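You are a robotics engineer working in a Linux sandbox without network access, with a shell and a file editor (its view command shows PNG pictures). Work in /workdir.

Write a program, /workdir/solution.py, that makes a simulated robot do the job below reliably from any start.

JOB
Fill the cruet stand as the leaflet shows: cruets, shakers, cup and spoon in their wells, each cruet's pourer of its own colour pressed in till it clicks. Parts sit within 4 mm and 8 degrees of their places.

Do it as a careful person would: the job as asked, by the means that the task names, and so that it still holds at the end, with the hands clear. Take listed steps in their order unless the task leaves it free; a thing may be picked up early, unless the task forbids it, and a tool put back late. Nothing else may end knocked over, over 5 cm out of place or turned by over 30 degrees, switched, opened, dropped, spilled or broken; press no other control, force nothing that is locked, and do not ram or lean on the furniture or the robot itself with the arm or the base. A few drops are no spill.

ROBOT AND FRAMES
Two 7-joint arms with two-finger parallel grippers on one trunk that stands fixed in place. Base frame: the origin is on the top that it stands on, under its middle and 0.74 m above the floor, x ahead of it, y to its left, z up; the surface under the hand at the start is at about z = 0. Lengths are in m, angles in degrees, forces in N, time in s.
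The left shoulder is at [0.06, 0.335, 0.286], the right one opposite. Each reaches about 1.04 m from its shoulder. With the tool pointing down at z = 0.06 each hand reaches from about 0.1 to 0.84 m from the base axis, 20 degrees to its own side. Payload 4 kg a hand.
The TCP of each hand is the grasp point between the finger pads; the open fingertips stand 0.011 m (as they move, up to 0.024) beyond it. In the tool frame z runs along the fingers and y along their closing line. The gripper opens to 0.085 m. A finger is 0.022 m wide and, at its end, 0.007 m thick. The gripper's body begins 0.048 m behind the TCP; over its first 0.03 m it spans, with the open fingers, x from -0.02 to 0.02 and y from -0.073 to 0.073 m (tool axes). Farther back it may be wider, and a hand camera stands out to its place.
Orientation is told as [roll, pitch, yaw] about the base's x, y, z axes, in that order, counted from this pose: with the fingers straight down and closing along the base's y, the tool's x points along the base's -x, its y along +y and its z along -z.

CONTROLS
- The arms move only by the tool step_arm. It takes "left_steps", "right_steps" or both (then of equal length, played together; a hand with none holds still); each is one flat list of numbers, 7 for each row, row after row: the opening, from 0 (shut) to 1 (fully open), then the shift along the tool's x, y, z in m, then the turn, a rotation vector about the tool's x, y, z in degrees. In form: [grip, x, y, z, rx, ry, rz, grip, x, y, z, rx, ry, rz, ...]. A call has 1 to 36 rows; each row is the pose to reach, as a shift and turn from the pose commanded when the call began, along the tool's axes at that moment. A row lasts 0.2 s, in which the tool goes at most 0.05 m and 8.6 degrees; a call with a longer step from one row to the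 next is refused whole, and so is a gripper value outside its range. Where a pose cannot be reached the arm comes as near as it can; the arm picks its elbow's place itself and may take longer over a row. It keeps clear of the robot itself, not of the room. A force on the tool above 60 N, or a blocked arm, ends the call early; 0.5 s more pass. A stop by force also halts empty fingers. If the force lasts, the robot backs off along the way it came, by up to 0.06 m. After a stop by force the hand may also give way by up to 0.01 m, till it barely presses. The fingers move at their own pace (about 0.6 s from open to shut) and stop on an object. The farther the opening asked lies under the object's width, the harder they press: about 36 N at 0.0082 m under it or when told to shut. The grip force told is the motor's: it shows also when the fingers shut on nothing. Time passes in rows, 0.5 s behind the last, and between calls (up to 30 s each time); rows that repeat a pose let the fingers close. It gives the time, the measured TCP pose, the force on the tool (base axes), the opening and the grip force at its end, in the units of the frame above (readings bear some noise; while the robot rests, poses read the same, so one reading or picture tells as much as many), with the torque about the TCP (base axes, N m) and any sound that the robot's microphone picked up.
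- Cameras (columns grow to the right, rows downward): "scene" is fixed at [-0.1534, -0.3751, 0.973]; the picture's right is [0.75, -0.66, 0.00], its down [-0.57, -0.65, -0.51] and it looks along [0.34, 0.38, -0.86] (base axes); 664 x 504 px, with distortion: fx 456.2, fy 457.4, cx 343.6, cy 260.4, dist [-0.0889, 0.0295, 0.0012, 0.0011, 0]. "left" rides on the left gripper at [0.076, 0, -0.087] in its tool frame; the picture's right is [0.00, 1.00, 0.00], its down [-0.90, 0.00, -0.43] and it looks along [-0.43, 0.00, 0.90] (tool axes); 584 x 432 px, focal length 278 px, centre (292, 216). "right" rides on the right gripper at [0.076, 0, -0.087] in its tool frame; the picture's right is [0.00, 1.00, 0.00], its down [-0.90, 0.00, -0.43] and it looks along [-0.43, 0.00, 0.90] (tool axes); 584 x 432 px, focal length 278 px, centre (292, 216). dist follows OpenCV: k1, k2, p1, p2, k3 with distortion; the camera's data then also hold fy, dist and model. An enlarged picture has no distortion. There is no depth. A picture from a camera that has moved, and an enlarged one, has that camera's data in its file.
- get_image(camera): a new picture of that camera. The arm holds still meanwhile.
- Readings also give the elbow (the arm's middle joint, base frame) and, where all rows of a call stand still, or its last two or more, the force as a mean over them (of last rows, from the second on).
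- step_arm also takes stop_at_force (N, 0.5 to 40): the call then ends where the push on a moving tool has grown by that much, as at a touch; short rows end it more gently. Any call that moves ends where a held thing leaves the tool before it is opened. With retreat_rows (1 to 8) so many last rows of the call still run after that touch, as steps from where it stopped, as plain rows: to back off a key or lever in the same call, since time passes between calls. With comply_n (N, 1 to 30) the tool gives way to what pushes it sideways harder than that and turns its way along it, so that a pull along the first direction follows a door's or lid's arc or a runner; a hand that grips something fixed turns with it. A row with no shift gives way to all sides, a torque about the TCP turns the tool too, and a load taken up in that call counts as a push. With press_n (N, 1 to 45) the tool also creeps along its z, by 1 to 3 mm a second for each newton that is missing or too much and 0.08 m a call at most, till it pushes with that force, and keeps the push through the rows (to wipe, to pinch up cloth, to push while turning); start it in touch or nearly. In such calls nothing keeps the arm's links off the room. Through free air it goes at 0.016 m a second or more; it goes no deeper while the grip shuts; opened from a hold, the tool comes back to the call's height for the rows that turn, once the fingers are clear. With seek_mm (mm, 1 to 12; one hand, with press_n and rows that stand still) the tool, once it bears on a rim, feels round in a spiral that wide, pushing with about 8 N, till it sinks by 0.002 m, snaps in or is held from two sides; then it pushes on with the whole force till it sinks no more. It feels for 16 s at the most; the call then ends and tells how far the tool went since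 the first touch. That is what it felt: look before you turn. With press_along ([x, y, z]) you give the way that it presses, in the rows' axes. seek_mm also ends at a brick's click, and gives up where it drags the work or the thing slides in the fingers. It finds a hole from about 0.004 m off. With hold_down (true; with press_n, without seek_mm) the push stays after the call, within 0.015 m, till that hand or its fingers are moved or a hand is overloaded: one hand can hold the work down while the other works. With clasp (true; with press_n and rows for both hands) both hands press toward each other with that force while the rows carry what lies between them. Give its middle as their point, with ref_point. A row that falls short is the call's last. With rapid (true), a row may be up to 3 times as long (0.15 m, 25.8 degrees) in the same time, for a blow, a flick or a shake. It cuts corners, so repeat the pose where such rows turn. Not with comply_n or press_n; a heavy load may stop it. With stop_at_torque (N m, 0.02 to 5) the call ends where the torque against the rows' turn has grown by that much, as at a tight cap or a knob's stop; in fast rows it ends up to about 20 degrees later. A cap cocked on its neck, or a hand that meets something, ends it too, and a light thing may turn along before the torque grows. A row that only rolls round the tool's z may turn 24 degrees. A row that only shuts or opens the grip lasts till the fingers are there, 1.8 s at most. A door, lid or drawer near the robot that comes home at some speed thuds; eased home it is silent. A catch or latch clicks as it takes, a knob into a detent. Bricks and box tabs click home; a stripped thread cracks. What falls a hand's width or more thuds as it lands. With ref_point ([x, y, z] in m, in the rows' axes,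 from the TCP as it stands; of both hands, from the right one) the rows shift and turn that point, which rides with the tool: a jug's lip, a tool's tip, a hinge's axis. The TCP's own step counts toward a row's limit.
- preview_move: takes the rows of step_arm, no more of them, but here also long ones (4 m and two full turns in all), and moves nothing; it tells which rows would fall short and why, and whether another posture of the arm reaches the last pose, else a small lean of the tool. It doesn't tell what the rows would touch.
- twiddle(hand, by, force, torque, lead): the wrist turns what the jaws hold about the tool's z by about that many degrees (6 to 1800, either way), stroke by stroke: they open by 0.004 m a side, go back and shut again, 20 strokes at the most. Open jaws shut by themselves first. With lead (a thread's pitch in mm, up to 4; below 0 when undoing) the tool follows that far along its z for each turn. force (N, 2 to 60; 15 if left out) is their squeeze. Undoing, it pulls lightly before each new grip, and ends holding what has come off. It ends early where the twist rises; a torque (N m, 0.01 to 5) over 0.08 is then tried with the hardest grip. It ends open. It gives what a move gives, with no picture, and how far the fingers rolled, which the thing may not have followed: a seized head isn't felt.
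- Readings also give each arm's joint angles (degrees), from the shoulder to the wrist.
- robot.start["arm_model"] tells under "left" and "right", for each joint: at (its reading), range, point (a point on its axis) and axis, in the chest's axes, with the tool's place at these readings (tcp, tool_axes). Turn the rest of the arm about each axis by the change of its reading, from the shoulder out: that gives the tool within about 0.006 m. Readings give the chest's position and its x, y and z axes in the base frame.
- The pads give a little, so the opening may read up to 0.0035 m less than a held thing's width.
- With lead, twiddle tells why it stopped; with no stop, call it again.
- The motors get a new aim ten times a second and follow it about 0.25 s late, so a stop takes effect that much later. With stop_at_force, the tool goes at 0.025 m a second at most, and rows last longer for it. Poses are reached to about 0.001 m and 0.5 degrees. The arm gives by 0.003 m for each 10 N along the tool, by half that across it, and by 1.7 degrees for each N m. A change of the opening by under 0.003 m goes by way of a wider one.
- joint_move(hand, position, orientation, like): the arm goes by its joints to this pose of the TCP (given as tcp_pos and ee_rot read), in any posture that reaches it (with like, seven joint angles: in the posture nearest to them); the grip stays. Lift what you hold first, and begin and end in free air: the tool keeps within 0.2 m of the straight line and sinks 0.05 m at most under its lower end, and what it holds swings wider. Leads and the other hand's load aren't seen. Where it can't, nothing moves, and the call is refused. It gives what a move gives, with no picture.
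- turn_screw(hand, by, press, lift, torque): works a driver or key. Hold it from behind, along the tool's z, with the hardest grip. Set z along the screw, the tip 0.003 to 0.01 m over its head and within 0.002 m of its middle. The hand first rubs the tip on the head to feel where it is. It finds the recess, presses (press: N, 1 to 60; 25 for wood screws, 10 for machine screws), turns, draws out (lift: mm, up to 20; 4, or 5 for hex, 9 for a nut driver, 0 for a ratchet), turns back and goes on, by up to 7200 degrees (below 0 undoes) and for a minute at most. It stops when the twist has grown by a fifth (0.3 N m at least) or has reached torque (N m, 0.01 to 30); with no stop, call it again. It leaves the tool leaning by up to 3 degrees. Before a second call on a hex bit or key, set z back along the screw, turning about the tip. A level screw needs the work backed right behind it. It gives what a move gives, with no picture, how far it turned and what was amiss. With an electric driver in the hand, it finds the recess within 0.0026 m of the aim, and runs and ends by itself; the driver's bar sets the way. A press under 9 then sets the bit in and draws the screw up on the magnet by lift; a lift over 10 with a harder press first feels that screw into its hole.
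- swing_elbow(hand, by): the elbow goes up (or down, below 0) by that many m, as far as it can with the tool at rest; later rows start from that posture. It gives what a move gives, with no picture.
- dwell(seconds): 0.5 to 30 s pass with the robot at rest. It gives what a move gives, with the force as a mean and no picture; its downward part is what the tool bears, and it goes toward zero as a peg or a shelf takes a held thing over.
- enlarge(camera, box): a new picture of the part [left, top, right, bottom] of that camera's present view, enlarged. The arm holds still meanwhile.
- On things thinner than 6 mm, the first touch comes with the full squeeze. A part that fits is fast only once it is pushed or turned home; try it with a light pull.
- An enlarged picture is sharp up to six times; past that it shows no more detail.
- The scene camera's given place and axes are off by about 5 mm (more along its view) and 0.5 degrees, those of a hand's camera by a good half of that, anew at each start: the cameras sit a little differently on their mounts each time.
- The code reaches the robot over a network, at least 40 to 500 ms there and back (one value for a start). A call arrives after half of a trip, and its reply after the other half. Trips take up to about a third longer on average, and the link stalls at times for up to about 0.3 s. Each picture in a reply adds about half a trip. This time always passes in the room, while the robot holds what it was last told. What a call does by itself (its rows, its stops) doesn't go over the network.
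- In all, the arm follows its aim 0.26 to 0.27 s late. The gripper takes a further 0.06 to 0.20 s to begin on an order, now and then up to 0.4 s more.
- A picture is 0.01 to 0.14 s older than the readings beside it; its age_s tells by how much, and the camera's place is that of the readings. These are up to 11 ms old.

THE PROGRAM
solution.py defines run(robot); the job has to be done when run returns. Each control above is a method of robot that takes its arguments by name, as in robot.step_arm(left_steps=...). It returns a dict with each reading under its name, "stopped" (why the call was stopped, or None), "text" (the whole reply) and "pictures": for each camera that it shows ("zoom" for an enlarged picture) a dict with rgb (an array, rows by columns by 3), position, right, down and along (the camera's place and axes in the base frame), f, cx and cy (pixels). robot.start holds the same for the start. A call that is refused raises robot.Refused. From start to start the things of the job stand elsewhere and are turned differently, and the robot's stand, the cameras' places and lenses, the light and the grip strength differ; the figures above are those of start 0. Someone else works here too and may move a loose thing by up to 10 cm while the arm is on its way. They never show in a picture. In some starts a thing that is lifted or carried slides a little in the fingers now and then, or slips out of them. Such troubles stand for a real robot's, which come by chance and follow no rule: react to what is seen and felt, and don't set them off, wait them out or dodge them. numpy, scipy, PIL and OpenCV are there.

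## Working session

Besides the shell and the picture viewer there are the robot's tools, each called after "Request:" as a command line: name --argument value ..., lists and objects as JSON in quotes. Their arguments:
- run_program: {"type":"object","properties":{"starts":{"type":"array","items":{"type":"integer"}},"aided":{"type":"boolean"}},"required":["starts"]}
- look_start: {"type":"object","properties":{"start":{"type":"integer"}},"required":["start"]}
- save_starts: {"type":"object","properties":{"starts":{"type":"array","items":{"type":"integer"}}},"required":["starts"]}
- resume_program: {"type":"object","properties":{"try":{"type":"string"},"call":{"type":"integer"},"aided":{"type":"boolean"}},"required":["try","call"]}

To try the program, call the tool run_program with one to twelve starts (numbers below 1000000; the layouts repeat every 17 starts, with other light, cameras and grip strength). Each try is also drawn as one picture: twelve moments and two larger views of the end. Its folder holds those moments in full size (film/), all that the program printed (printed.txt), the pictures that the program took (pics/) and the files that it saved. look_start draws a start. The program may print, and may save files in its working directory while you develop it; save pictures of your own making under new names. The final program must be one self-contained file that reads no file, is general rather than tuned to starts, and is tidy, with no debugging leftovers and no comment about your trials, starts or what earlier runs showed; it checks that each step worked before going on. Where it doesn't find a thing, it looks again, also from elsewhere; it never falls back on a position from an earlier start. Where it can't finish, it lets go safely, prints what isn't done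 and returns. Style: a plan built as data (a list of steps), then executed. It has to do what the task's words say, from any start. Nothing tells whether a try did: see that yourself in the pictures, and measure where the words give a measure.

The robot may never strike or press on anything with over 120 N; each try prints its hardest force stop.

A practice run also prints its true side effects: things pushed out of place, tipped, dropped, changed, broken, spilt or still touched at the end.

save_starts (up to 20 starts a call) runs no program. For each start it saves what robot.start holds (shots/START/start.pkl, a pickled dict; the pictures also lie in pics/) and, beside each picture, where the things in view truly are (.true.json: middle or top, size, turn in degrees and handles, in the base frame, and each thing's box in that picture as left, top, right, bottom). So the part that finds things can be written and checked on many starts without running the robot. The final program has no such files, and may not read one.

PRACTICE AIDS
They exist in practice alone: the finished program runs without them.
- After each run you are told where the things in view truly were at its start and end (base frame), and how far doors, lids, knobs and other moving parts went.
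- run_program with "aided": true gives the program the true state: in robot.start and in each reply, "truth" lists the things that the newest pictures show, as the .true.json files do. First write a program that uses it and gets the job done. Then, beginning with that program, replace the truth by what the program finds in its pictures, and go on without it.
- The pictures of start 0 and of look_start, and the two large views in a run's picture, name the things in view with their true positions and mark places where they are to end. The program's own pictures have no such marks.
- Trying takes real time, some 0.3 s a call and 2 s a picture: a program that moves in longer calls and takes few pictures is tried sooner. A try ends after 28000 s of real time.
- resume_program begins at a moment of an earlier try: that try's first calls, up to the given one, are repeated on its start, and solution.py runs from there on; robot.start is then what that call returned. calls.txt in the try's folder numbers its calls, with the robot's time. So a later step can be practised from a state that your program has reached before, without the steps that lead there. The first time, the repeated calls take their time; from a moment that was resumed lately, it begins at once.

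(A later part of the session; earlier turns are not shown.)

```bash
cd /workdir && sed -n 1,270p dev/p8_job.py
```

```text
# ---------------------------------------------------------------- the job

POURERS = {tone + " pourer": cruet for cruet, tone in CRUETS.items()}
SHAKERS = ["salt shaker", "pepper shaker"]
ORDER = [*CRUETS, *POURERS, *SHAKERS, "cup", "spoon"]
PLAN = [
    ("survey", ORDER),
    ("make_room", ORDER),
    ("seat", CRUETS),
    ("face_labels", CRUETS),
    ("seat", POURERS),
    ("seat", SHAKERS),
    ("seat", ["cup"]),
    ("seat", ["spoon"]),
    ("inspect", ORDER),
]

# Tool places as x, y, z and forward lean.
PARKS = {"left": (0.40, 0.40, 0.56, 25), "right": (0.40, -0.32, 0.56, 25)}
OVERVIEWS = {"left": [(0.48, 0.45, 0.43, 0), (0.33, 0.5, 0.42, 15), (0.33, 0.15, 0.42, 15), (0.48, 0.08, 0.43, 0)],
             "right": [(0.48, -0.32, 0.43, 0), (0.33, -0.34, 0.42, 15), (0.33, -0.12, 0.42, 15), (0.48, -0.05, 0.43, 0)]}
PLUG, WELL_DEPTH, LABEL_SLACK = 14 * MM, (STAND_TOP - WELL_FLOOR) * MM, 4
TAPS = 1.4 * MM * np.array([(0, 0), (0, 1), (0, -1), (0, 2), (0, -2), (1, 0), (-1, 0), (1, 1), (-1, 1), (1, -1), (-1, -1)])
TRIES, PATIENCE = 7, 5000


def overhead(x, y, z, lean, yaw=180):
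    return frame((x, y, z), turn(EY, -lean) @ turn(EZ, yaw) @ DOWN)


def median_colour(views, points):
    return np.median(np.vstack([colour(sample(view.rgb, view.project(points)))[view.sees(points)] for view in views]), 0)


class Job:
    """The steps of the plan, and what they know of the table."""

    def __init__(self, robot):
        self.room, self.readings = Room(), dict(robot.start)
        self.things = self.room.things
        self.arms = [Arm(robot, hand, self.readings, self.room) for hand in HANDS]
        for arm, partner in zip(self.arms, self.arms[::-1]):
            arm.partner, arm.parked_body = partner, np.repeat(arm.body()[:1], 2, 0)
        for arm in self.arms:
            tool = overhead(*PARKS[arm.hand])
            arm.parking = tool, arm.posture_for([tool], [])[1]
            arm.parked_body = arm.body(arm.parking[1])
        self.furniture, parts = all_things()
        self.parts = {part.name: part for part in parts}
        self.planner = Planner(self.room, self.arms, [])
        self.seated, self.label_errors, self.doubts, self.rounds = set(), {}, [], 0

    # ---- where things belong

    def seat_of(self, name, things=None):
        """The pose that a part is to end in, and the things that it goes into."""
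        things = things or self.things
        if name in POURERS:
            return things[POURERS[name]].pose @ frame(EZ * (CRUET.height - PLUG)), [POURERS[name]]
        x, y = np.array(WELLS.get(name, SLOT)[:2]) * MM
        return things["stand"].pose @ flat(x, y, 0, WELL_FLOOR * MM), ["stand"]

    def loose(self, *excepted):
        return [thing for thing in self.room.without(*self.seated, *excepted) if thing.name in self.parts]

    def later(self, name):
        """A planner for the table as it will be when this part's turn comes, and the part's seat."""
        room = copy.copy(self.room)
        room.things = dict(self.things)
        for earlier in ORDER[:ORDER.index(name)]:
            room.things[earlier] = self.parts[earlier].at(self.seat_of(earlier, room.things)[0])
        return Planner(room, self.arms, self.planner.failures), self.seat_of(name, room.things)

    # ---- looking

    def overview(self):
        """Pictures of the whole table by both hands; each round takes them from other places."""
        ahead, lower, yaw = [(0, 0, 180), (-0.04, 0.07, 140), (0.03, 0.05, 220)][self.rounds % 3]
        self.rounds += 1
        views = []
        for arm in sorted(self.arms, key=lambda arm: arm.parked):
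            for x, y, z, lean in OVERVIEWS[arm.hand]:
                tool = overhead(x + ahead, y, z - lower, lean, yaw)
                if found := arm.posture_for([tool], self.room.without()):
                    arm.travel(tool, found[1])
                    views.append(arm.picture())
        return views

    def view_from(self, arms, thing, distance, earlier=(), slope=28, wish=None):
        """Bring the first of these arms that can to a good place for looking at a thing."""
        points = 0.8 * thing.skin[::len(thing.skin) // 14 + 1] + 0.2 * thing.centre
        points[:, 2] = np.maximum(points[:, 2], ground(points, self.room.without()) + 6 * MM)
        for arm in arms * 2:
            with contextlib.suppress(NoWay):
                if spot := viewpoint(arm, thing.centre, points, distance, earlier, slope, wish):
                    arm.travel(*spot)
                    return arm
        raise NoWay(f"no place to look at the {thing.name} from")

    def nearest_arms(self, thing):
        """The arms with an empty hand, the handier one for this thing first."""
        return sorted((arm for arm in self.arms if arm.load is None),
                      key=lambda arm: abs(norm((thing.centre - arm.kinematics.shoulder)[:2]) - 0.35) + 0.2 * arm.parked)

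    def calibrate(self, views):
        """Learn from the stand how each camera sits on its hand and how it shows colours."""
        for arm in sorted(self.arms, key=lambda arm: arm.parked):
            for yaw, distance in ((180, 0.44), (90, 0.32), (-90, 0.35)):
                self.view_from([arm], self.things["stand"], distance,
                               wish=lambda tools, _: angle(tools[:, :3, 0], turn(EZ, yaw) @ -EX) / 8)
                views.append(arm.picture())
        self.things["stand"] = calibrated(find_furniture(self.things["stand"], views, [])[1], views)
        for view in views:
            view.mask()
        wood = carry(self.things["stand"].pose, grid(np.linspace(-130, 130, 40), [-70, -12, -8, 72], [STAND_TOP + 0.5]) * MM)
        for arm in self.arms:
            arm.lens.balance(median_colour([view for view in views if view.lens is arm.lens], wood))

    def search(self, names, views, phantoms=()):
        """Find these parts anywhere on the table, but not where the phantoms are."""
        for name in names:
            self.things.pop(name, None)
        found = find_parts([self.parts[name] for name in names], views, [*self.room.without(), *phantoms],
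                           self.room.around(0 * EX, 1.0))
        self.things.update((part.name, part) for part in found)

    def check_stand(self, views):
        """Bring the stand and what is in it up to date; where it does not show, it is sought anew."""
        old, others = self.things["stand"], self.room.without("stand")
        stand = fit(old, views, leeway(3, 0, 0, 1), NEAR_SEARCH, others)
        if support(stand, views, others) < CLEAR:
            views = []
            for _ in range(2):
                views.append(self.view_from(self.nearest_arms(old), old, 0.4, views).picture())
            stand = fit(old, views, leeway(8, 0, 0, 3), WIDE_SEARCH, others)
            worth, found = find_furniture(old, views, self.room.without("stand", *self.seated))
            if worth > max(1.3 * support(stand, views, others), 0.2) and apart(old.pose, found.pose)[1] < 90:
                stand = found
        change = stand.pose @ inverse(old.pose)
        self.things.update((name, self.things[name].at(change @ self.things[name].pose)) for name in ("stand", *self.seated))

    def sitting(self, name, views):
        """The part in its seat if the pictures show it there, else None."""
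        goal, others = self.seat_of(name)[0], self.room.without(name)
        roll = frame(0 * EX, turn(EX, -2)) if name == "spoon" else flat(0, 0, heading(self.things[name].pose) - heading(goal))
        ideal = self.parts[name].at(goal @ roll)
        part = fit(ideal, views, leeway(1.5, 2, 2, 4 * (name == "spoon")), NEAR_SEARCH[1:], others)
        distance, turning = apart(*(frame(thing.centre, thing.pose[:3, :3]) for thing in (ideal, part)))
        if distance < (5 if name == "spoon" else 3.5) * MM and turning < 7 and support(part, views, others) > FAINT:
            return part
        return None

    def refresh(self, views, near):
        """Bring the loose neighbours of a part up to date."""
        for thing in self.loose(near.name):
            others = self.room.without(thing.name)
            good = [view for view in views if view.sees(thing.skin).mean() > 0.8]
            if norm(thing.centre - near.centre) < 0.2 and len(good) > 1:
                worth, found = settle(thing, good, others)
                if worth < CLEAR:
                    worth, found = by_worth([(worth, found), find_part(thing, views, others, self.room.around(thing.centre, 0.14))])
                if worth > CLEAR:
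                    self.things[thing.name] = found

    def find_label(self, cruet, views, others):
        """The cruet turned as its label tells; where that is not plain, it is looked at from the label's side."""
        for _ in range(2):
            cruet, plainness = labelled(cruet, views, others)
            if plainness > 0.35 or cruet.pose[2, 1] > 0.5:
                return cruet
            arm = self.view_from(self.nearest_arms(cruet), cruet, 0.26, views, 48, towards(0.9 * EZ - cruet.pose[:3, 1]))
            views = views + [arm.picture(cruet.skin)]
        return labelled(cruet, views, others)[0]

    def look_closely(self, part):
        """Pictures that show the part plainly, which is then known where it is; or none."""
        others, views = self.room.without(part.name), []
        for needed in (None, CLEAR, 0.24, 0.18):
            arm = self.view_from(self.nearest_arms(part), part, 0.26, views)
            views = views[-4:] + [arm.picture(), arm.picture(part.skin, 1.8)]
            if needed is None:
                continue
            if norm(part.pose[:3, 3] - self.seat_of(part.name)[0][:3, 3]) < 0.02 and (found := self.sitting(part.name, views)):
                self.things[part.name] = found
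                return views
            worth, found = polish(part, views, others)
            if worth < CLEAR + 0.08:
                worth, found = by_worth([(worth, found), find_part(part, views, others, self.room.around(part.centre, 0.16))])
            if worth > FAINT:
                shift, part = norm(found.centre - part.centre), found
                self.things[part.name] = part
                if worth > needed and shift < 0.02:
                    if part.shape is CRUET:
                        self.things[part.name] = self.find_label(part, views, others)
                    self.refresh(views[::2], part)
                    return views
        return []

    def look(self, name):
        """Pictures of a part from close by; where it is not found, the whole table is searched."""
        phantoms = []
        for attempt in range(3):
            if attempt or name not in self.things:
                self.search([name], self.overview(), phantoms[1:])
            if name in self.things:
                phantoms.append(self.things[name])
                if views := self.look_closely(self.things[name]):
                    return views
        self.things.pop(name, None)
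        raise Mishap(f"the {name} is not to be found")

    # ---- handling

    def measure_load(self, arm):
        """Find how the load sits in the fingers by the other hand's camera; its wide picture, if it could take one."""
        held, tool = arm.held, arm.tool
        views = [arm.picture(held.skin, 1.5)]
        try:
            watcher = self.view_from([arm.partner], held, 0.3, (), 58,
                                     lambda _, sights: (np.maximum(0.8 - np.abs(sights @ tool[:3, 1]), 0) / 0.15) ** 2)
        except NoWay:
            return []
        pads = carry(tool, EZ[None] * (fingertip(arm.width) - 5 * MM))[0]
        worth, held = in_fingers(held, tool, pads, [watcher.picture(held.skin, 1.7)], self.room.without())
        if worth > FAINT:
            arm.load = held.at(inverse(tool) @ held.pose)
        return [watcher.picture()]

    def close_on(self, arm, part, grasp, dig=0):
        """Reach for a part from close by, a little deeper if there is room for that, and shut the fingers."""
        tool = part.pose @ grasp.tool
        arm.arrive(backed(tool, BACK_OFF - 10 * MM))
        if not arm.move(backed(tool, dig / 2), pace=4 * MM, stop_at_force=5)["stopped"] and dig:
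            arm.move(backed(tool, -dig), pace=0.6 * MM, stop_at_force=2.5)
        missed = local(tool, arm.tool[:3, 3])
        if reached := missed[2] > -3 * MM and norm(missed[:2]) < 3 * MM:
            arm.set_opening(0)
        if not reached or abs(arm.width - grasp.width) > 4.5 * MM:
            self.planner.failures.append(tool)
            arm.set_opening(grasp.width + FINGER_ROOM)
            arm.move(backed(arm.tool), pace=0.01)
            raise Mishap(f"the fingers missed the {part.name}")
        arm.load, arm.sounds = part.at(frame(-missed * [1, 0, 1]) @ inverse(grasp.tool)), []

    def grip(self, part, pick, views):
        """Go to a part, make sure that it is still there, and grip it."""
        arm, grasp, others = pick.arm, pick.grasp, self.room.without(part.name)
        arm.set_opening(grasp.width + FINGER_ROOM)
        arm.travel(backed(part.pose @ grasp.tool), pick.posture)
        view = arm.picture(part.skin, 1.5)
        found = fit(part, views + [view], leeway(1, 1, 1, 1), FINE_SEARCH, others)
        if (support(found, [view], others) < 0.4 * support(found, views, others)
                and not any(norm(part.centre - doubt) < 3 * MM for doubt in self.doubts)):
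            self.doubts.append(part.centre)
            raise Mishap(f"the {part.name} may have been moved")
        self.close_on(arm, found, grasp, 4.5 * MM * (part.shape is SPOON))
        del self.things[part.name]
        self.seated.discard(part.name)

    def take(self, part, pick, views):
        self.grip(part, pick, views)
        pick.arm.rise(LIFT)

    def hand_over(self, giver):
        """Pass the load to the other hand, which takes it from its other side."""
        if not (meeting := self.planner.meeting(giver, giver.load, giver.grasp, *self.seat_of(giver.load.name))):
            raise Mishap(f"no way to hand the {giver.load.name} over")
        pick, *offer = meeting
```

```bash
cd /workdir && sed -n 270,540p dev/p8_job.py
```

```text
        pick, *offer = meeting
        giver.travel(*offer)
        self.measure_load(giver)
        pick.arm.set_opening(pick.grasp.width + FINGER_ROOM)
        pick.arm.travel(backed(giver.held.pose @ pick.grasp.tool, 0.1), pick.posture)
        self.close_on(pick.arm, giver.held, pick.grasp)
        giver.load = None
        giver.set_opening(giver.width + RELEASE_ROOM)
        giver.move(backed(giver.tool, 0.1))
        giver.park()
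        return pick.arm

    def choose_place(self, arm, rest, to_seat):
        """Where to put the load as it is now held: a place, and the things that it goes into there."""
        part, grasp = arm.load, arm.grasp
        if to_seat:
            goal, mates = self.seat_of(part.name)
            goals, costs = self.planner.place_costs(part, grasp, goal, mates)
            if part.shape is CRUET:
                twist = np.abs(wrap(heading(goals) - heading(goal)))
                costs = costs + 4 * (twist > 1) + twist / 20
            if (place := self.planner.place(arm, part, grasp, goals, costs)) and (rest is None or place.cost < EASY):
                return place, mates
        for pose in itertools.chain([] if rest is None else [rest], self.planner.rests(arm.held)):
            for air in (0, 4 * MM)[:1 + (part.shape is SPOON)]:
                goals, costs = self.planner.place_costs(part, grasp, shifted(pose, EZ * air), [])
                if place := self.planner.place(arm, part, grasp, goals, costs):
                    return place, []
        raise Mishap(f"no room to put the {part.name}")

    def lower(self, arm, goal, depth):
        """Lower the load to a goal that lies so deep in its seat; whether it has come to rest there."""
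        tool = goal @ inverse(arm.load.pose)
        plug, down = arm.load.name in POURERS and depth > 0, (tool[:3, :3].T @ -EZ).tolist()

        def touches(height, pace, force):
            return bool(arm.rise(tool[2, 3] + height - arm.tool[2, 3], pace, force)["stopped"])

        def deep():
            return arm.tool[2, 3] - tool[2, 3] < max(depth - 5 * MM, 8 * MM)

        arm.arrive(shifted(tool, EZ * (depth + 8 * MM)))
        if not depth:
            return touches(-25 * MM, 1.5 * MM, 4)
        if arm.load.shape is SPOON:
            for aside in TAPS:
                arm.arrive(shifted(tool, EZ * (depth + 3 * MM) + goal[:3, :2] @ aside))
                if not touches(depth - 7 * MM, 0.6 * MM, 2.5):
                    home = touches(-8 * MM, 1.2 * MM, 3) and deep()
                    arm.move(shifted(arm.tool, goal[:3, 1] * 2 * MM), 0.25 * MM, stop_at_force=1.5)
                    return home
                arm.rise(3 * MM)
            return False
        if not touches(-8 * MM, 2 * MM, 12 if plug else 5):
            return False
        if not deep() and "snap" not in arm.sounds:
            arm.rows(np.zeros((3, 6)), press_n=8, seek_mm=5, press_along=down)
            if not touches(-8 * MM, 2 * MM, 8):
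                return False
        if plug and deep() and "snap" not in arm.sounds:
            arm.rows(np.zeros((8, 6)), press_n=22, press_along=down)
        return deep() or "snap" in arm.sounds

    def let_go(self, arm):
        part, arm.load = arm.held, None
        self.things[part.name] = part
        arm.set_opening(arm.width + RELEASE_ROOM)
        arm.move(backed(arm.tool), pace=8 * MM)

    def put(self, arm, rest, to_seat=True):
        """Put the load in its seat or, where that cannot be done as it is held, down; whether it is in its seat."""
        name, misses = arm.load.name, 0
        for _ in range(6):
            place, mates = self.choose_place(arm, rest, to_seat and misses < 2)
            hover, goal = shifted(place.goal @ inverse(arm.load.pose), EZ * LIFT), place.goal
            try:
                arm.travel(hover, place.posture)
            except NoWay:
                continue
            views = self.measure_load(arm)
            if mates:
                roll = inverse(self.seat_of(name)[0]) @ goal
                self.check_stand(views)
                goal = self.seat_of(name)[0] @ roll
            distance, turning = apart(hover, shifted(goal @ inverse(arm.load.pose), EZ * LIFT))
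            if distance > 25 * MM or turning > 10 or np.isinf(self.planner.place_costs(arm.load, arm.grasp, goal, mates)[1][0]):
                continue
            if self.lower(arm, goal, 0 if not mates else PLUG if name in POURERS else WELL_DEPTH):
                self.let_go(arm)
                return bool(mates)
            arm.rise(hover[2, 3] - arm.tool[2, 3])
            misses += 1
        raise Mishap(f"the {name} could not be put down")

    def free_hands(self):
        """After a mishap: set down what is held, and lift the hands clear. A hand opens only after a touch."""
        for arm in self.arms:
            for _ in range(3):
                with contextlib.suppress(Mishap):
                    if arm.load is not None:
                        self.put(arm, None, to_seat=False)
            with contextlib.suppress(Mishap):
                if arm.load is not None and arm.rise(-arm.held.low[2] - 10 * MM, 8 * MM, 4)["stopped"]:
                    self.let_go(arm)
                if arm.tool[2, 3] < 0.2:
                    arm.rise(40 * MM)

    def set_aside(self, name):
        """Move a part to a free spot from which it can be taken in its turn; whether there was a way."""
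        views = self.look(name)
        planner, seat = self.later(name)
        if way := self.planner.way(self.things[name], *seat, planner):
            self.take(self.things[name], way, views)
            self.put(way.arm, way.rest, to_seat=False)
        return bool(way)

    def clear_round(self, name):
        """Set aside the nearest loose thing by a part or by its seat."""
        points = np.vstack([self.things[name].skin, self.parts[name].at(self.seat_of(name)[0]).skin])
        near = sorted((thing.distance(points).min(), thing.name) for thing in self.loose(name))
        if not any(self.set_aside(neighbour) for distance, neighbour in near if distance < 0.1):
            raise Mishap(f"no way to take the {name}")

    def press_home(self, pourer, views):
        """Press a pourer that stands in its cruet from straight above."""
        if not (pick := next(iter(self.planner.all_picks(pourer)), None)):
            raise Mishap(f"no way to press the {pourer.name}")
        self.grip(pourer, pick, views)
        pick.arm.rows(np.zeros((12, 6)), press_n=35, press_along=(pick.arm.tool[:3, :3].T @ -EZ).tolist())
        self.let_go(pick.arm)
        return pick.arm

    def bring(self, name, may_wait):
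        """One go at seating a part; False if it had better wait for the others of its step."""
        views, (goal, mates) = self.look(name), self.seat_of(name)
        part = self.things[name]
        if name in POURERS and norm(local(goal, part.pose[:3, 3])) < PLUG - 3 * MM and angle(part.pose[:3, 2], EZ) < 12:
            arm = self.press_home(part, views)
        else:
            way = self.planner.way(part, goal, mates)
            if may_wait and (way is None or way.cost > EASY):
                return False
            if way is None:
                self.clear_round(name)
                return True
            self.take(part, way, views)
            self.planner.detours[name] += way.rest is not None
            arm = self.hand_over(way.arm) if way.relayed else way.arm
            if not self.put(arm, way.rest) or name in POURERS and "snap" not in arm.sounds:
                return True
        skin = self.things[name].skin
        if not (part := self.sitting(name, [each.picture(skin) for each in self.arms if not each.parked])):
            raise Mishap(f"the {name} does not show in its seat")
        self.things[name] = part
        self.seated.add(name)
        return True

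    # ---- the steps

    def survey(self, names):
        views = self.overview()
        table = grid(np.linspace(0.1, 0.5, 30), np.linspace(-0.4, 0.45, 50), [0])
        for arm in self.arms:
            own = [view for view in views if view.lens is arm.lens]
            arm.lens.balance(median_colour(own, table) - np.mean(TONES["table"][:2], 0), doubt=2)
        for thing in self.furniture:
            self.things[thing.name] = find_furniture(thing, views, self.room.without())[1]
        self.room.bounds[:, 1] = table_ends(views)
        self.room.bounds[1, 0], self.room.unseen_height = self.things["leaflet"].high[0], 0.19
        self.calibrate(views)
        for thing in self.furniture[1:]:
            self.things[thing.name] = find_furniture(thing, views, self.room.without(thing.name))[1]
        self.search(names, views)
        for _ in range(2):
            if missing := [name for name in names if name not in self.things]:
                self.search(missing, self.overview())
        self.room.unseen_height = 0

    def make_room(self, names):
        """Set aside what lies on the stand, or so near it that it could not be taken once the stand fills."""
        for name in names:
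            if name in self.things and self.things["stand"].distance(self.things[name].skin).min() < 0.08:
                planner, seat = self.later(name)
                way = planner.way(self.things[name], *seat)
                if way is None or way.cost > 2 * EASY:
                    self.attempt(self.set_aside, name)

    def seat(self, names):
        queue = collections.deque((name, 0) for name in names if name not in POURERS or POURERS[name] in self.seated)
        while queue:
            name, tries = queue.popleft()
            if name not in self.seated and tries < TRIES:
                waits = self.attempt(self.bring, name, tries == 0 and len(queue) > 0) is False
                (queue.append if waits else queue.appendleft)((name, tries + 1))

    def face_labels(self, names):
        """Read the labels from the stand's front, and put anew each cruet whose label is turned away."""
        for _ in range(4):
            self.attempt(self.read_labels, [name for name in names if name in self.seated])
            askew = [name for name, error in self.label_errors.items() if abs(error) > LABEL_SLACK]
            if not askew:
                return
            self.seated -= set(askew)
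            self.seat(askew)

    def stand_views(self, sides):
        """Pictures of the stand and what is in it, from these directions of its own frame."""
        stand, views = self.things["stand"], []
        contents = np.vstack([stand.skin] + [self.things[name].skin for name in self.seated])
        for side in sides:
            way = stand.pose[:3, :3] @ unit(side)
            arm = self.view_from(self.nearest_arms(stand), stand.at(shifted(stand.pose, EZ * 0.05)), 0.3, views,
                                 angle(way, EZ), towards(way))
            views += [arm.picture(), arm.picture(contents, 1.05)]
        self.check_stand(views)
        return views

    def read_labels(self, names):
        views = self.stand_views([(-0.6, -1, 1), (0.6, -1, 1)])
        for name in names:
            cruet = labelled(self.sitting(name, views) or self.things[name], views, self.room.without(name))[0]
            self.things[name] = cruet
            self.label_errors[name] = wrap(heading(cruet.pose) - heading(self.things["stand"].pose))

    def inspect(self, names):
        """Look the filled stand over, and seat again what does not show in its seat."""
        for _ in range(2):
            views = self.attempt(self.stand_views, [(-0.5, -1, 2), (0.5, -1, 2), (0, 1, 2)])
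            if views:
                self.seated -= {name for name in self.seated if not self.sitting(name, views)}
            if views and self.seated == set(names):
                return
            self.seat([name for name in names if name not in self.seated])

    def attempt(self, action, *arguments):
        """Do something that may go wrong, unless time is up or a hand could not be freed."""
        if self.readings["clock"] > PATIENCE or any(arm.load is not None for arm in self.arms):
            return None
        try:
            return action(*arguments)
        except Mishap as mishap:
            print(mishap)
            self.free_hands()
            return None

    def finish(self):
        """Leave the hands empty and clear, and tell what is not done."""
        self.free_hands()
        for arm in self.arms:
            with contextlib.suppress(Mishap):
                arm.park()
        undone = [f"the {name} is not in its place" for name in ORDER if name not in self.seated]
        undone += [f"the label of the {name} is turned away" for name, error in self.label_errors.items() if abs(error) > 8]
        print("Not done: " + "; ".join(undone) + "." if undone else "The cruet stand is filled.")


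def run(robot):
    job = Job(robot)
    try:
        for step, names in PLAN:
            getattr(job, step)(names)
    except Mishap as mishap:
        print(mishap)
    job.finish()
```

```bash
cd /workdir && cat dev/p6_move.py
```

```text
# ---------------------------------------------------------------- moving

class Mishap(Exception):
    """Something went otherwise than planned; the step may be tried again."""


class Refusal(Mishap):
    """The robot would not do what it was told, and has not moved."""


class NoWay(Mishap):
    """An arm cannot get where it should."""


Grasp = collections.namedtuple("Grasp", "tool width cost")


class Room:
    """What is known of the walls and of the things on the table."""

    def __init__(self):
        self.things, self.fixtures = {}, TRUNK
        self.bounds = np.array([[0.0, -0.435], [0.68, 0.8]])
        self.unseen_height = 0.27

    def admit(self, body):
        """Take in an arm as it stands at first: its foot stays there, and no wall is where it is."""
        self.fixtures = np.vstack([self.fixtures, body[:1]])
        self.bounds[0, 1] = min(self.bounds[0, 1], (body[:, [1, 4]] - body[:, 6:]).min())
        self.bounds[1, 0] = max(self.bounds[1, 0], (body[:, [0, 3]] + body[:, 6:]).max())

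    def without(self, *names):
        return [thing for name, thing in self.things.items() if name not in names]

    def gaps(self, points, things, most=0.07):
        walls = np.minimum(points[..., 1] - self.bounds[0, 1], self.bounds[1, 0] - points[..., 0])
        return np.minimum(clearance(points, things, most), walls)

    def around(self, place, reach):
        return np.clip(place[:2] + np.array([[-reach], [reach]]), self.bounds[0] + 5 * MM, self.bounds[1] - 5 * MM)

    def hand_gaps(self, tools, spheres, things):
        """For each tool pose, the least clearance of these spheres of the tool's frame."""
        points = carry(tools, spheres[:, :3])
        gaps = np.minimum(self.gaps(points, things), points[..., 2] - self.unseen_height)
        if points[..., 0].min() < 0.2:
            gaps = np.minimum(gaps, capsule_gaps(points, self.fixtures) - 9 * MM)
        return (gaps - spheres[:, 3]).min(-1)


def capsule_gaps(points, capsules):
    """Distance from points (..., n, 3) to the nearest of some capsules (..., k, 7)."""
    starts, spans = capsules[..., :3], capsules[..., 3:6] - capsules[..., :3]
    lengths = np.sum(spans ** 2, -1)[..., None, :]
    along = points @ np.swapaxes(spans, -1, -2) - np.sum(starts * spans, -1)[..., None, :]
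    squares = (norm(points)[..., None] ** 2 - 2 * points @ np.swapaxes(starts, -1, -2) + norm(starts)[..., None, :] ** 2)
    shares = np.clip(along / lengths, 0, 1)
    return (np.sqrt(np.abs(squares - shares * (2 * along - shares * lengths))) - capsules[..., None, :, 6]).min(-1)


class Arm:
    """One arm with its gripper and camera: what it can reach, and its moves."""
    BULK_BEADS = beads(BULK)
    STAND_OFF = np.array([0, 0, 0, 0, 0, 0, 25]) * MM

    def __init__(self, robot, hand, readings, room):
        self.robot, self.hand, self.readings, self.room = robot, hand, readings, room
        self.kinematics = Kinematics(robot.start, hand)
        self.lens = Lens(robot.start["pictures"][hand], self.tool)
        self.random = np.random.default_rng(0)
        self.opening, self.load, self.sounds, self.partner = FULL_OPENING, None, [], None
        self.parking, self.parked_body, self.dead_ends = None, None, np.zeros((0, 7))
        room.admit(self.body())

    def reading(self, name):
        return np.array(self.readings[f"{self.hand}_{name}"], float)

    @property
    def tool(self):
        spin = Rotation.from_euler("xyz", self.reading("ee_rot"), degrees=True).as_matrix()
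        return frame(self.reading("tcp_pos"), spin @ DOWN)

    @property
    def posture(self):
        return self.reading("joint angles")

    @property
    def width(self):
        return float(np.clip(self.reading("width"), 0, FULL_OPENING))

    @property
    def held(self):
        """The load, which is kept in the tool's frame, where it now is."""
        return self.load.at(self.tool @ self.load.pose)

    @property
    def grasp(self):
        return Grasp(inverse(self.load.pose), self.width, 0)

    @property
    def parked(self):
        return bool(apart(self.tool, self.parking[0])[0] < 0.02)

    def body(self, q=None, hand=BULK):
        """Capsules round the arm and its hand."""
        tool = self.tool if q is None else self.kinematics.forward(q)[2]
        return np.vstack([self.kinematics.capsules(self.posture if q is None else q), placed(tool, hand)])

    def load_capsules(self):
        if self.load is None:
            return np.zeros((0, 7))
        skin = self.load.shape.skin
        return placed(self.held.pose, np.array([[0, 0, 0, 0, 0, skin[:, 2].max(), norm(skin[:, :2]).max()]]))

    def obstacle(self):
        """What the other arm has to keep clear of: an empty hand is parked first, one with a load stays."""
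        return self.parked_body if self.load is None else np.vstack([self.body(), self.load_capsules()]) + self.STAND_OFF

    def spheres(self):
        """The hand and its load."""
        hand = hand_beads(self.width)
        return hand if self.load is None else np.vstack([hand, np.pad(self.load.skin, ((0, 0), (0, 1)))])

    def link_gaps(self, joints, tools, things, partner_body):
        """For each skeleton, the room that the arm has to spare against the things, the walls and the robot."""
        links = (joints[:, 1:4, None] + np.diff(joints, axis=1)[:, 1:, None] * np.linspace(0, 1, 8)[:, None]).reshape(-1, 24, 3)
        radii = np.repeat(Kinematics.LINK_RADII[1:], 8)
        margins = np.repeat([20 * MM, 20 * MM, 6 * MM], 8)
        room = (self.room.gaps(links, things, 0.12) - radii - margins)[:, 2:].min(1)
        points, radii = np.hstack([links, carry(tools, self.BULK_BEADS[:, :3])]), np.append(radii, self.BULK_BEADS[:, 3])
        upper_arm = np.concatenate([joints[:, 1:2], joints[:, 2:3], np.full((len(joints), 1, 1), radii[0])], -1)
        return np.minimum.reduce([room, (capsule_gaps(points, partner_body[1:]) - radii).min(1) - 25 * MM,
                                  (capsule_gaps(points[:, 15:], upper_arm) - radii[15:]).min(1) - 20 * MM,
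                                  (capsule_gaps(links, self.room.fixtures) - radii[:24])[:, 3:].min(1) - 12 * MM])

    def posture_for(self, tools, things, near=None, partner_body=None):
        """The cost and the best posture in which to begin a short way through these tool poses, or None."""
        kinematics = self.kinematics
        if not kinematics.may_reach(np.array(tools)).all():
            return None
        partner_body = self.partner.obstacle() if partner_body is None else partner_body
        first = q = kinematics.postures(tools[0])
        costs = np.abs(q - (self.posture if near is None else near)).max(1, initial=0) / 70
        costs += 8 * np.sum(np.abs(q[:, None] - self.dead_ends).max(2) < 40, 1)
        for i, tool in enumerate(tools):
            if not len(q):
                return None
            q, before = kinematics.follow(q, tool, 2) if i else q, q
            joints, poses = kinematics.skeleton(q)
            slack, gaps = kinematics.slack(q), self.link_gaps(joints, poses, things, partner_body)
            costs = costs + (np.maximum(22 - slack, 0) / 8 + np.maximum(0.035 - gaps, 0) / 0.02
                             + 4 * (0.71 - joints[:, 2, 2])) / len(tools)
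            turning = apart(tools[i - 1], tool)[1] if i else 0
            good = (slack > 4) & (gaps > 0) & (np.abs(q - before).max(1) < 30 + turning)
            first, q, costs = first[good], q[good], costs[good]
        return (costs.min(), first[costs.argmin()]) if len(q) else None

    def order(self, control, **arguments):
        try:
            reply = getattr(self.robot, control)(**arguments)
        except self.robot.Refused as refusal:
            raise Refusal(f"{control} was refused: {refusal}") from None
        self.readings.update(reply)
        self.sounds.append(reply.get("heard"))
        if self.load is not None and self.width < 3 * MM:
            lost, self.load = self.held, None
            self.room.things[lost.name] = lost.at(shifted(lost.pose, -EZ * lost.low[2]))
            self.order("dwell", seconds=3)
            raise Mishap(f"the {lost.name} slipped out of the fingers")
        return reply

    def travel(self, tool, posture):
        """Go to a tool pose in free air by the joints, with the other arm out of the way."""
        if tool is not self.parking[0] and self.partner.load is None:
            self.partner.park()
        for stride, direct in ((45, True), (20, True), (20, False), (12, False)):
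            if not (way := Router(self, posture).way(direct)):
                break
            stops = [q for a, b in itertools.pairwise(way) for q in steps(a, b, stride)[1:]]
            with contextlib.suppress(Refusal):
                for q in stops[:-1]:
                    self.swing(self.kinematics.forward(q)[2], q)
                self.swing(tool, posture)
                self.order("dwell", seconds=0.5)
                return
        self.dead_ends = np.vstack([self.dead_ends, posture])
        raise NoWay(f"the {self.hand} arm finds no way")

    def swing(self, tool, posture):
        angles = Rotation.from_matrix(tool[:3, :3] @ DOWN).as_euler("xyz", degrees=True)
        reply = self.order("joint_move", hand=self.hand, position=tool[:3, 3].tolist(),
                           orientation=angles.tolist(), like=posture.tolist())
        if reply["stopped"]:
            self.order("dwell", seconds=0.6)
            raise Mishap(f"the {self.hand} arm stopped on its way: {reply['stopped']}")

    def rows(self, rows, **options):
        rows = np.column_stack([np.full(len(rows), self.opening / FULL_OPENING), rows])
        return self.order("step_arm", **{f"{self.hand}_steps": rows.ravel().tolist()}, **options)

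    def move(self, tool, pace=0.02, **options):
        """Go straight to a nearby tool pose."""
        step = inverse(self.tool) @ tool
        row = np.append(step[:3, 3], np.degrees(to_vector(step[:3, :3])))
        count = int(min(max(norm(row[:3]) / pace, norm(row[3:]) / 7), 32)) + 1
        return self.rows(np.minimum(np.arange(1, count + 3) / count, 1)[:, None] * row, **options)

    def rise(self, height, pace=5 * MM, force=15):
        """Go straight up, or down if the height is below 0, till a touch of this force."""
        return self.move(shifted(self.tool, EZ * height), pace, stop_at_force=force)

    def arrive(self, tool):
        """Go straight to a nearby tool pose in free air, closely."""
        for _ in range(3):
            distance, turning = apart(self.tool, tool)
            if distance < 0.35 * MM and turning < 0.25:
                return
            self.move(tool)
        if apart(self.tool, tool)[0] > 3 * MM:
            raise Mishap(f"the {self.hand} arm falls short")

    def set_opening(self, width):
        self.opening = min(width, FULL_OPENING)
        if abs(self.opening - self.width) > 2 * MM:
            self.rows(np.zeros((1, 6)))
            self.order("dwell", seconds=0.5)

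    def park(self):
        if not self.parked:
            self.travel(*self.parking)

    def picture(self, of=None, spare=1.35):
        """A view through the hand's camera; enlarged round some points, if they are given."""
        body = np.vstack([TRUNK, self.partner.body(hand=hand_capsules(self.partner.width)),
                          self.kinematics.capsules(self.posture)[:3], placed(self.tool, hand_capsules(self.width)[:-2])])
        if of is None:
            body = np.vstack([body, self.load_capsules(), self.partner.load_capsules()])
            return View(self.robot.get_image(camera=self.hand)["pictures"][self.hand], self.lens, self.tool, body)
        eye = (self.tool @ self.lens.mount)[:3, 3]
        body = body[capsule_gaps(eye[None], body[:, None])[:, 0] < norm(of - eye).max()]
        pixels = self.lens.pixels(self.tool, of)
        size = self.lens.size * np.clip(spare * np.max(np.ptp(pixels, axis=0) / self.lens.size), 0.2, 1)
        corner = np.clip((pixels.min(0) + pixels.max(0) - size) / 2, 0, self.lens.size - size)
        box = np.rint(np.append(corner, corner + size)).astype(int).tolist()
        return View(self.robot.enlarge(camera=self.hand, box=box)["pictures"]["zoom"], self.lens, self.tool, body)


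def steps(a, b, stride):
    return np.linspace(a, b, int(np.abs(b - a).max() / stride) + 2)


class Router:
    """Finds postures from an arm's present one to a goal, such that the joints may go straight between them."""
    MARGIN = 18 * MM

    def __init__(self, arm, goal):
        self.arm, self.kinematics, self.ends = arm, arm.kinematics, np.array([arm.posture, goal])
        self.spheres, self.things = arm.spheres(), arm.room.without()
        self.partner_body = np.vstack([arm.partner.body(), arm.partner.load_capsules()])
        self.tight = np.minimum(self.spare(self.ends), 0) - 2 * MM

    def spare(self, q):
        joints, tools = self.kinematics.skeleton(q)
        return np.stack([self.arm.room.hand_gaps(tools, self.spheres, self.things) - self.MARGIN,
                         self.arm.link_gaps(joints, tools, self.things, self.partner_body),
                         (self.kinematics.slack(q) - 3) * MM], 1)

    def free(self, q):
        """Which postures have room; near an end that has little, little will do."""
        gone = np.abs(q[:, None] - self.ends).max(2)[..., None]
        return (self.spare(q) > np.minimum(self.tight + 0.2 * MM * gone, 0).min(1)).all(1)

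    def clear(self, *way):
        q = np.vstack([steps(a, b, 2) for a, b in itertools.pairwise(way)])
        return all(self.free(q[i::4]).all() for i in range(min(4, len(q))))

    def raised(self, q, height):
        """The posture with the hand and its load lifted, if need be, to this height."""
        for _ in range(3):
            tool = self.kinematics.forward(q)[2]
            lack = height - (carry(tool, self.spheres[:, :3])[:, 2] - self.spheres[:, 3]).min()
            q = self.kinematics.follow(q, shifted(tool, EZ * min(lack, 0.12))) if lack > 0 else q
        return q

    def way(self, direct):
        """A way, or None. The direct ones go up, across and down; a load stays as low as it can."""
        start, goal = self.ends
        heights = (0.15, 0.2, 0.26, 0.32, 0.09, 0) if self.arm.load is None else (0.05, 0.08, 0.11, 0.155, 0.2, 0.26, 0)
        for height in heights if direct else ():
            way = [start, self.raised(start, height), self.raised(goal, height), goal]
            if self.clear(*way):
                return [start] + [b for a, b in itertools.pairwise(way) if np.abs(b - a).max() > 1e-3]
        way = self.search()
        for _ in range(40 if way else 0):
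            i, j = sorted(self.arm.random.choice(len(way), 2, replace=False))
            if j > i + 1 and self.clear(way[i], way[j]):
                del way[i + 1:j]
        return way

    def grow(self, tree, aim, reach):
        """Extend a tree of ways from its nearest end towards a posture; the new way, if it got anywhere."""
        way = tree[norm(np.array([way[-1] for way in tree]) - aim).argmin()]
        q = steps(way[-1], aim, 2)[1:reach]
        if count := np.append(self.free(q), False).argmin():
            tree.append(way + [q[count - 1]])
        return tree[-1] if count else None

    def search(self):
        """Grow random trees from both ends till they meet."""
        random, trees = self.arm.random, [[[end]] for end in self.ends]
        for attempt in range(900):
            side = attempt % 2
            if random.random() < 0.4:
                aim = trees[side][random.integers(len(trees[side]))][-1] + random.normal(0, 12, 7)
            else:
                aim = np.average(self.ends, 0, random.random(2)) + random.normal(0, min(12 + attempt / 6, 55), 7)
            if first := self.grow(trees[side], self.raised(aim, random.uniform(0, 0.25)), 20):
                second = self.grow(trees[1 - side], first[-1], 60)
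                if second and np.allclose(first[-1], second[-1]):
                    return (first + second[-2::-1])[::-1 if side else 1]
        return None
```

```bash
cd /workdir && cat dev/p7_plan.py
```

```text
# ---------------------------------------------------------------- choosing grasps and viewpoints

# Where a shape may be held, in mm and degrees: the height on its axis, its width there, how far the
# fingertips go past that point, the slants of the tool from the axis, and a cost.
HOLDS = {
    CRUET: [(112, 26.2, 9, (0,), 0), (112, 26.2, 9, (15,), 1.5), (113, 26.2, 7, (30, 45), 2),
            (62, 44, 11, (45, 60, 75, 90, 105, 125), 1.5)],
    POURER: [(22, 26.8, 6.5, (0,), 0), (22, 26.8, 6.5, (15,), 0.3), (22, 26.8, 5, (30,), 0.6), (22.5, 26.8, 3.5, (45,), 1),
             (27, 26.8, 6, (60, 75), 0.8), (26, 26.8, 6, (90,), 0.8), (26, 26.8, 3, (60, 90), 2.5),
             (46, 7.6, 5, (0, 30, 60, 90), 7), (20, 26.8, 4, (120, 150), 1)],
    SHAKER: [(54, 35, 12, (0, 15), 0), (50, 35, 8, (30, 60, 75, 90), 0.2), (50, 35, 6, (45,), 0.3),
             (25, 35, 6, (90, 110), 1.5), (20, 35, 7, (135,), 1)],
    CUP: [(52, 57.6, 14, (0, 15), 0), (51, 57.6, 11, (30, 45, 60, 75, 90), 0.3), (18, 50, 10, (110, 135), 1)],
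    SPOON: [(69, 14, 1, (45,), 0), (70, 14, 2.5, (52,), 0), (71, 14, 4, (60,), 0), (74, 14, 6.5, (75, 90), 0),
            (69, 14, 6, (45, 60), -0.5), (65, 14, 1, (37,), 0), (60, 14, 0, (30,), 0.5), (52, 14, -3.5, (24,), 4),
            (74, 14, 3, (110, 130), 0), (45, 14, 4, (75, 90), 1), (45, 14, 1, (110,), 1), (45, 14, -3, (130,), 2),
            (74, 14, 2.5, (90,), 2), (22, 14, 1, (60, 90, 120), 4),
            (110.5, 45, 8, (0, 15, 30, 45, 60, 90), 9), (110.5, 45, 3.5, (60, 90), 10)],
}
# The same for a spoon that is awkward to get at, each with the turns that take the tool round the spoon.
ODD_SPOON_HOLDS = [
    (turn(EZ, [180]), [(32, 14, -1.5, (90,), 0), (45, 14, -1.5, (90,), 1), (110.5, 45, -1.5, (90,), 6)]),
    (turn(EZ, [-20, 20]), [(height, 14, 1, (60, 90, 120), 12) for height in (22, 48, 70)]),
    (turn(EY, [-36, -18, 18, 36]), [(110.5, 45, 6, (55, 90, 125), 12)]),
]
FINGER_ROOM, RELEASE_ROOM = 12 * MM, 9 * MM
BACK_OFF, LIFT = 50 * MM, 50 * MM
EASY = 10
ROLLS = frame(0 * EX, turn(EZ, np.arange(0, 360, 15)))
MEETINGS = flat(0.36, 0, np.arange(0, 360, 30), 0.25)
Pick = collections.namedtuple("Pick", "cost arm grasp posture rest relayed", defaults=[None, False])
Place = collections.namedtuple("Place", "cost goal posture")


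def grasps(shape):
    """Tool poses in a part's frame; a round part's may be rolled about its axis."""
    groups = [([np.eye(3)], HOLDS[shape])] + ODD_SPOON_HOLDS * (shape is SPOON)
    for spins, holds in groups:
        for spin, (height, width, bite, slants, cost) in itertools.product(spins, holds):
            for slant, flip in itertools.product(slants, (0, 180)):
                tool = frame(EZ * height * MM, spin @ turn(EZ, -90) @ turn(EY, slant) @ DOWN @ turn(EZ, flip))
                yield Grasp(tool @ frame(EZ * (bite * MM - fingertip(width * MM))), width * MM, cost)


def backed(tool, distance=BACK_OFF):
    return tool @ frame(-EZ * distance)


def rolled(shape, pose):
    """The poses in which a part looks the same, but for a label."""
    return pose[None] if shape is SPOON else pose @ ROLLS


class Planner:
    """Chooses how a part is taken and put, by the room that hand and arm have."""

    def __init__(self, room, arms, failures=()):
        self.room, self.arms, self.failures = room, arms, failures
        self.detours = collections.Counter()

    def hand_costs(self, tools, sweeps):
        """The cost of each tool pose, by its slant and by the tightest of some (poses, spheres, things)."""
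        costs = (angle(tools[:, :3, 2], -EZ) / 50) ** 2
        gaps = np.where(costs < 3.4, 1.0, -1.0)
        for poses, spheres, things in sweeps:
            if (alive := gaps > 0).any():
                gaps[alive] = np.minimum(gaps[alive], self.room.hand_gaps(poses[alive], spheres, things))
        return np.where(gaps > 0, costs + (np.maximum(7 - gaps / MM, 0) / 3) ** 2 + 2 * np.maximum(2 - gaps / MM, 0), np.inf)

    def pick_costs(self, part, grasp):
        """The grasp at every roll that the part allows, and what each costs."""
        up = part.pose[2, :3]
        rolls = rolled(part.shape, flat(0, 0, 0 if part.shape is SPOON else np.degrees(np.arctan2(up[1], up[0]))))
        tools, others = part.pose @ rolls @ grasp.tool, self.room.without(part.name)
        shut, spread = hand_beads(grasp.width), hand_beads(grasp.width + FINGER_ROOM)
        costs = self.hand_costs(tools, [(tools, shut, others)] + [(backed(tools, d), spread, others) for d in (0, 0.025, BACK_OFF)]
                                + [(shifted(tools, EZ * rise), shut, others) for rise in (LIFT / 2, LIFT)])
        if part.shape is CRUET:
            costs += (norm(tools[:, :2, 3] - part.centre[:2]) / (25 * MM)) ** 2
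        for failed in self.failures:
            costs += 4 * ((norm(tools[:, :3, 3] - failed[:3, 3]) < 10 * MM) & (angle(tools[:, :3, 2], failed[:3, 2]) < 12)
                          & (np.abs(tools[:, :3, 1] @ failed[:3, 1]) > 0.9))
        return rolls @ grasp.tool, costs

    def place_costs(self, part, grasp, goal, mates):
        """The goal at every roll that the part allows, and what it costs to put the part there in this grasp."""
        goals = rolled(part.shape, goal)
        tools = goals @ grasp.tool
        others = self.room.without(part.name, *(set(mates) - {"stand"}))
        strangers = self.room.without(part.name, *mates)
        column = np.vstack([part.at(goal).skin + EZ * rise for rise in (3 * MM, LIFT / 2, LIFT)])
        if clearance(column, strangers).min() < 2 * MM:
            return goals, np.full(len(goals), np.inf)
        shut, spread = hand_beads(grasp.width), hand_beads(grasp.width + RELEASE_ROOM)
        return goals, self.hand_costs(tools, [(backed(tools, d), spread, others) for d in (0, 0.025, BACK_OFF)]
                                      + [(shifted(tools, EZ * rise), shut, others) for rise in (0, LIFT / 2, LIFT)])

    @staticmethod
    def cheapest(costs, solve, count=4):
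        """Of the first few workable choices by these costs, the cheapest in all: (cost, index, posture)."""
        solved = ((costs[i] + found[0], i, found[1]) for i in np.argsort(costs)[:np.isfinite(costs).sum()] if (found := solve(i)))
        return min(itertools.islice(solved, count), key=lambda entry: entry[0], default=None)

    def pick(self, arm, part, grasp, tools, costs):
        others = self.room.without(part.name)

        def solve(i):
            tool = part.pose @ tools[i]
            return arm.posture_for([backed(tool), tool, shifted(tool, EZ * LIFT)], others)

        best = self.cheapest(costs, solve)
        return best and Pick(best[0], arm, grasp._replace(tool=tools[best[1]]), best[2])

    def place(self, arm, part, grasp, goals, costs, near=None, partner_body=None):
        others = self.room.without(part.name)

        def solve(i):
            tool = goals[i] @ grasp.tool
            return arm.posture_for([shifted(tool, EZ * LIFT), tool, backed(tool)], others, near, partner_body)

        best = self.cheapest(costs, solve)
        return best and Place(best[0], goals[best[1]], best[2])

    def transfer(self, part, goal, mates, picks):
        """The best pick after which the part can be put at the goal, or None; picks remembers work done."""
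        best = None
        for dear in (False, True):
            choices = []
            for number, grasp in enumerate(grasps(part.shape)):
                if (grasp.cost > 5) != dear or best and best.cost < grasp.cost + 3:
                    continue
                if number not in picks:
                    picks[number] = self.pick_costs(part, grasp)
                if np.isfinite(picks[number][1]).any():
                    places = self.place_costs(part, grasp, goal, mates)
                    choices.append((grasp.cost + picks[number][1].min() + places[1].min(), number, grasp, places))
            for (least, number, grasp, places), arm in itertools.product(sorted(choices), self.arms):
                if least + 2 > (best.cost if best else 1e9):
                    break
                if (number, arm) not in picks:
                    picks[number, arm] = self.pick(arm, part, grasp, *picks[number])
                if (pick := picks[number, arm]) and (place := self.place(arm, part, grasp, *places, pick.posture)):
                    if not best or grasp.cost + pick.cost + place.cost < best.cost:
                        best = pick._replace(cost=grasp.cost + pick.cost + place.cost)
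        return best

    def all_picks(self, part):
        """The picks of a part, whatever is to be done with it, the best first."""
        picks = [pick._replace(cost=pick.cost + grasp.cost) for grasp in grasps(part.shape) for arm in self.arms
                 if (pick := self.pick(arm, part, grasp, *self.pick_costs(part, grasp)))]
        return sorted(picks, key=lambda pick: pick.cost)

    def meeting(self, giver, part, hold, goal, mates):
        """The pick by which the other hand takes a part for the goal, and where the giver holds it out; or None."""
        taker, things, choices = giver.partner, self.room.without(part.name), []
        holding = placed(hold.tool, hand_capsules(hold.width))
        for grasp in grasps(part.shape):
            spheres = hand_beads(grasp.width + FINGER_ROOM)
            points = carry(np.array([backed(grasp.tool, d) for d in (0, 0.025, BACK_OFF)]), spheres[:, :3])
            if (capsule_gaps(points, holding) - spheres[:, 3]).min() < 8 * MM:
                continue
            place = self.place(taker, part, grasp, *self.place_costs(part, grasp, goal, mates), None, giver.parked_body)
            for pose in MEETINGS if place else ():
                offer, tool = pose @ hold.tool, pose @ grasp.tool
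                if (given := giver.posture_for([offer, backed(offer, 0.1)], things)) and (taken := taker.posture_for(
                        [backed(tool, 0.1), tool], things, place.posture, giver.kinematics.capsules(given[1]))):
                    cost = grasp.cost + place.cost + (given[0] + taken[0]) / 2
                    choices.append((Pick(cost, taker, grasp, taken[1]), offer, given[1]))
        return min(choices, key=lambda choice: choice[0].cost, default=None)

    def relay(self, part, goal, mates):
        """The best pick after which the other hand can take the part over and put it at the goal, or None."""
        picks = (pick._replace(cost=pick.cost + meeting[0].cost, relayed=True) for pick in self.all_picks(part)
                 if (meeting := self.meeting(pick.arm, part, pick.grasp, goal, mates)))
        return min(itertools.islice(picks, 8), key=lambda pick: pick.cost, default=None)

    def way(self, part, goal, mates, later=None):
        """The best pick towards the goal, with the rest or the change of hands that it needs if any, or None.

        With a later planner, the part is only set aside for now, to where that one can take it from.
        """
        picks, ways = {}, []
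        if not later and (pick := self.transfer(part, goal, mates, picks)):
            if pick.cost < EASY:
                return pick
            ways.append(pick)
        if not later and part.shape is SPOON and (pick := self.relay(part, goal, mates)):
            ways.append(pick)
        for rest in self.rests(part):
            if first := self.transfer(part, rest, [], picks):
                second = (later or self).transfer(part.at(rest), goal, mates, {})
                cost = first.cost + (second.cost if second else 40) + 6 * self.detours[part.name] - 2
                ways.append(first._replace(cost=cost, rest=rest))
                if len(ways) > 20 or second and second.cost < EASY - 3 + len(ways) / 2:
                    break
        return min(ways, key=lambda way: way.cost, default=None)

    def rests(self, part, count=5):
        """Poses in which the part may be set down at a free spot, the upright ones first."""
        others = self.room.without(part.name)
        obstacles = [thing for thing in others if thing.shape not in (BOARD, DRYING_BOARD)]
        spots = grid(np.arange(0.14, 0.56, 0.02), np.arange(-0.36, 0.5, 0.02), [0])
        foot = ring(8) * (70 * MM if part.shape is SPOON else 30 * MM)
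        floors = ground(spots[:, None] + np.vstack([foot, foot / 2]), others)
        spots[:, 2] = floors[:, 0]
        headroom = self.room.gaps(spots + EZ * 0.09, others) + clearance(spots + EZ * 0.09, obstacles)
        costs = norm((spots[:, :2] - [0.38, np.clip(part.centre[1], -0.25, 0.25)]) * [1.5, 1]) - 4 * headroom
        crowded = clearance(spots[:, None] + EZ * 25 * MM + foot, obstacles).min(1) < 20 * MM
        costs[(np.ptp(floors, axis=1) > 0) | (floors[:, 0] > 15 * MM) | crowded] = np.inf
        chosen = []
        while len(chosen) < count and np.isfinite(costs).any():
            chosen.append(spots[costs.argmin()])
            costs[norm(spots - chosen[-1]) < 0.11] = np.inf
        if part.shape is SPOON:
            groups = [leaning((82.2,), 30), leaning((90,), 90, 180)]
        else:
            groups = [np.eye(3)[None], leaning((84.5 if part.shape is CUP else 90,), 45)]
        for spins, spot in itertools.product(groups, chosen):
            for spin in spins:
                guess = part.at(frame(spot, spin) @ frame(-part.shape.centre))
                yield shifted(guess.pose, EZ * (spot[2] - guess.skin[:, 2].min()))


ATTITUDES = np.vstack([(turn(EZ, side) @ turn(EY, lean) @ turn(EZ, -side)) @ turn(EZ, np.arange(0, 360, 30)) @ DOWN
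                       for lean, side in [(0, 0)] + list(itertools.product((14, 28, 42, 56), range(0, 360, 30)))] * 2)
SIGHT = unit([-0.24, 0, 1])


def towards(direction):
    """A wish for viewpoint: to look from this direction."""
    return lambda tools, sights: (angle(sights, -direction) / 12) ** 2


def viewpoint(arm, target, points, distance, earlier, slope, wish=None):
    """A tool pose and posture from which the camera shows the points well, unlike the earlier views, or None."""
    sights, farther = ATTITUDES @ SIGHT, np.repeat([0, 1], len(ATTITUDES) // 2)
    eyes = target - (distance * (1 + 0.3 * farther))[:, None] * sights
    tools = frame(eyes - ATTITUDES @ arm.lens.mount[:3, 3], ATTITUDES)
    things, partner = arm.room.without(), arm.partner
    hiders = [thing for thing in things if thing.distance(target[None])[0] > 3 * MM]
    bodies = np.vstack([arm.room.fixtures] + [partner.body(hand=hand_capsules(partner.width))] * (partner.load is not None))
    probes = points[:, None] + (eyes[:, None] - points)[:, :, None] * np.geomspace(0.04, 0.7, 12)[:, None]
    hidden = ((clearance(probes, hiders, MM) < 0) | (capsule_gaps(probes, bodies) < 0)).any(2).mean(1)
    costs = (norm(tools[:, :3, 3] - arm.tool[:3, 3]) / 0.25 + 8 * hidden + ((angle(sights, -EZ) - slope) / 15) ** 2
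             + angle(ATTITUDES[:, :, 0], arm.tool[:3, 0]) / 70 + angle(ATTITUDES[:, :, 2], -EZ) / 40 + 1.5 * farther)
    for view in earlier:
        costs += (np.maximum(42 - angle(sights, target - view.pose[:3, 3]), 0) / 10) ** 2
    costs += wish(tools, sights) if wish else 0
    spheres = arm.spheres()

    def solve(i):
        return arm.room.hand_gaps(tools[i], spheres, things) > 22 * MM and arm.posture_for([tools[i]], things)

    best = Planner.cheapest(costs, solve)
    return best and (tools[best[1]], best[2])
```

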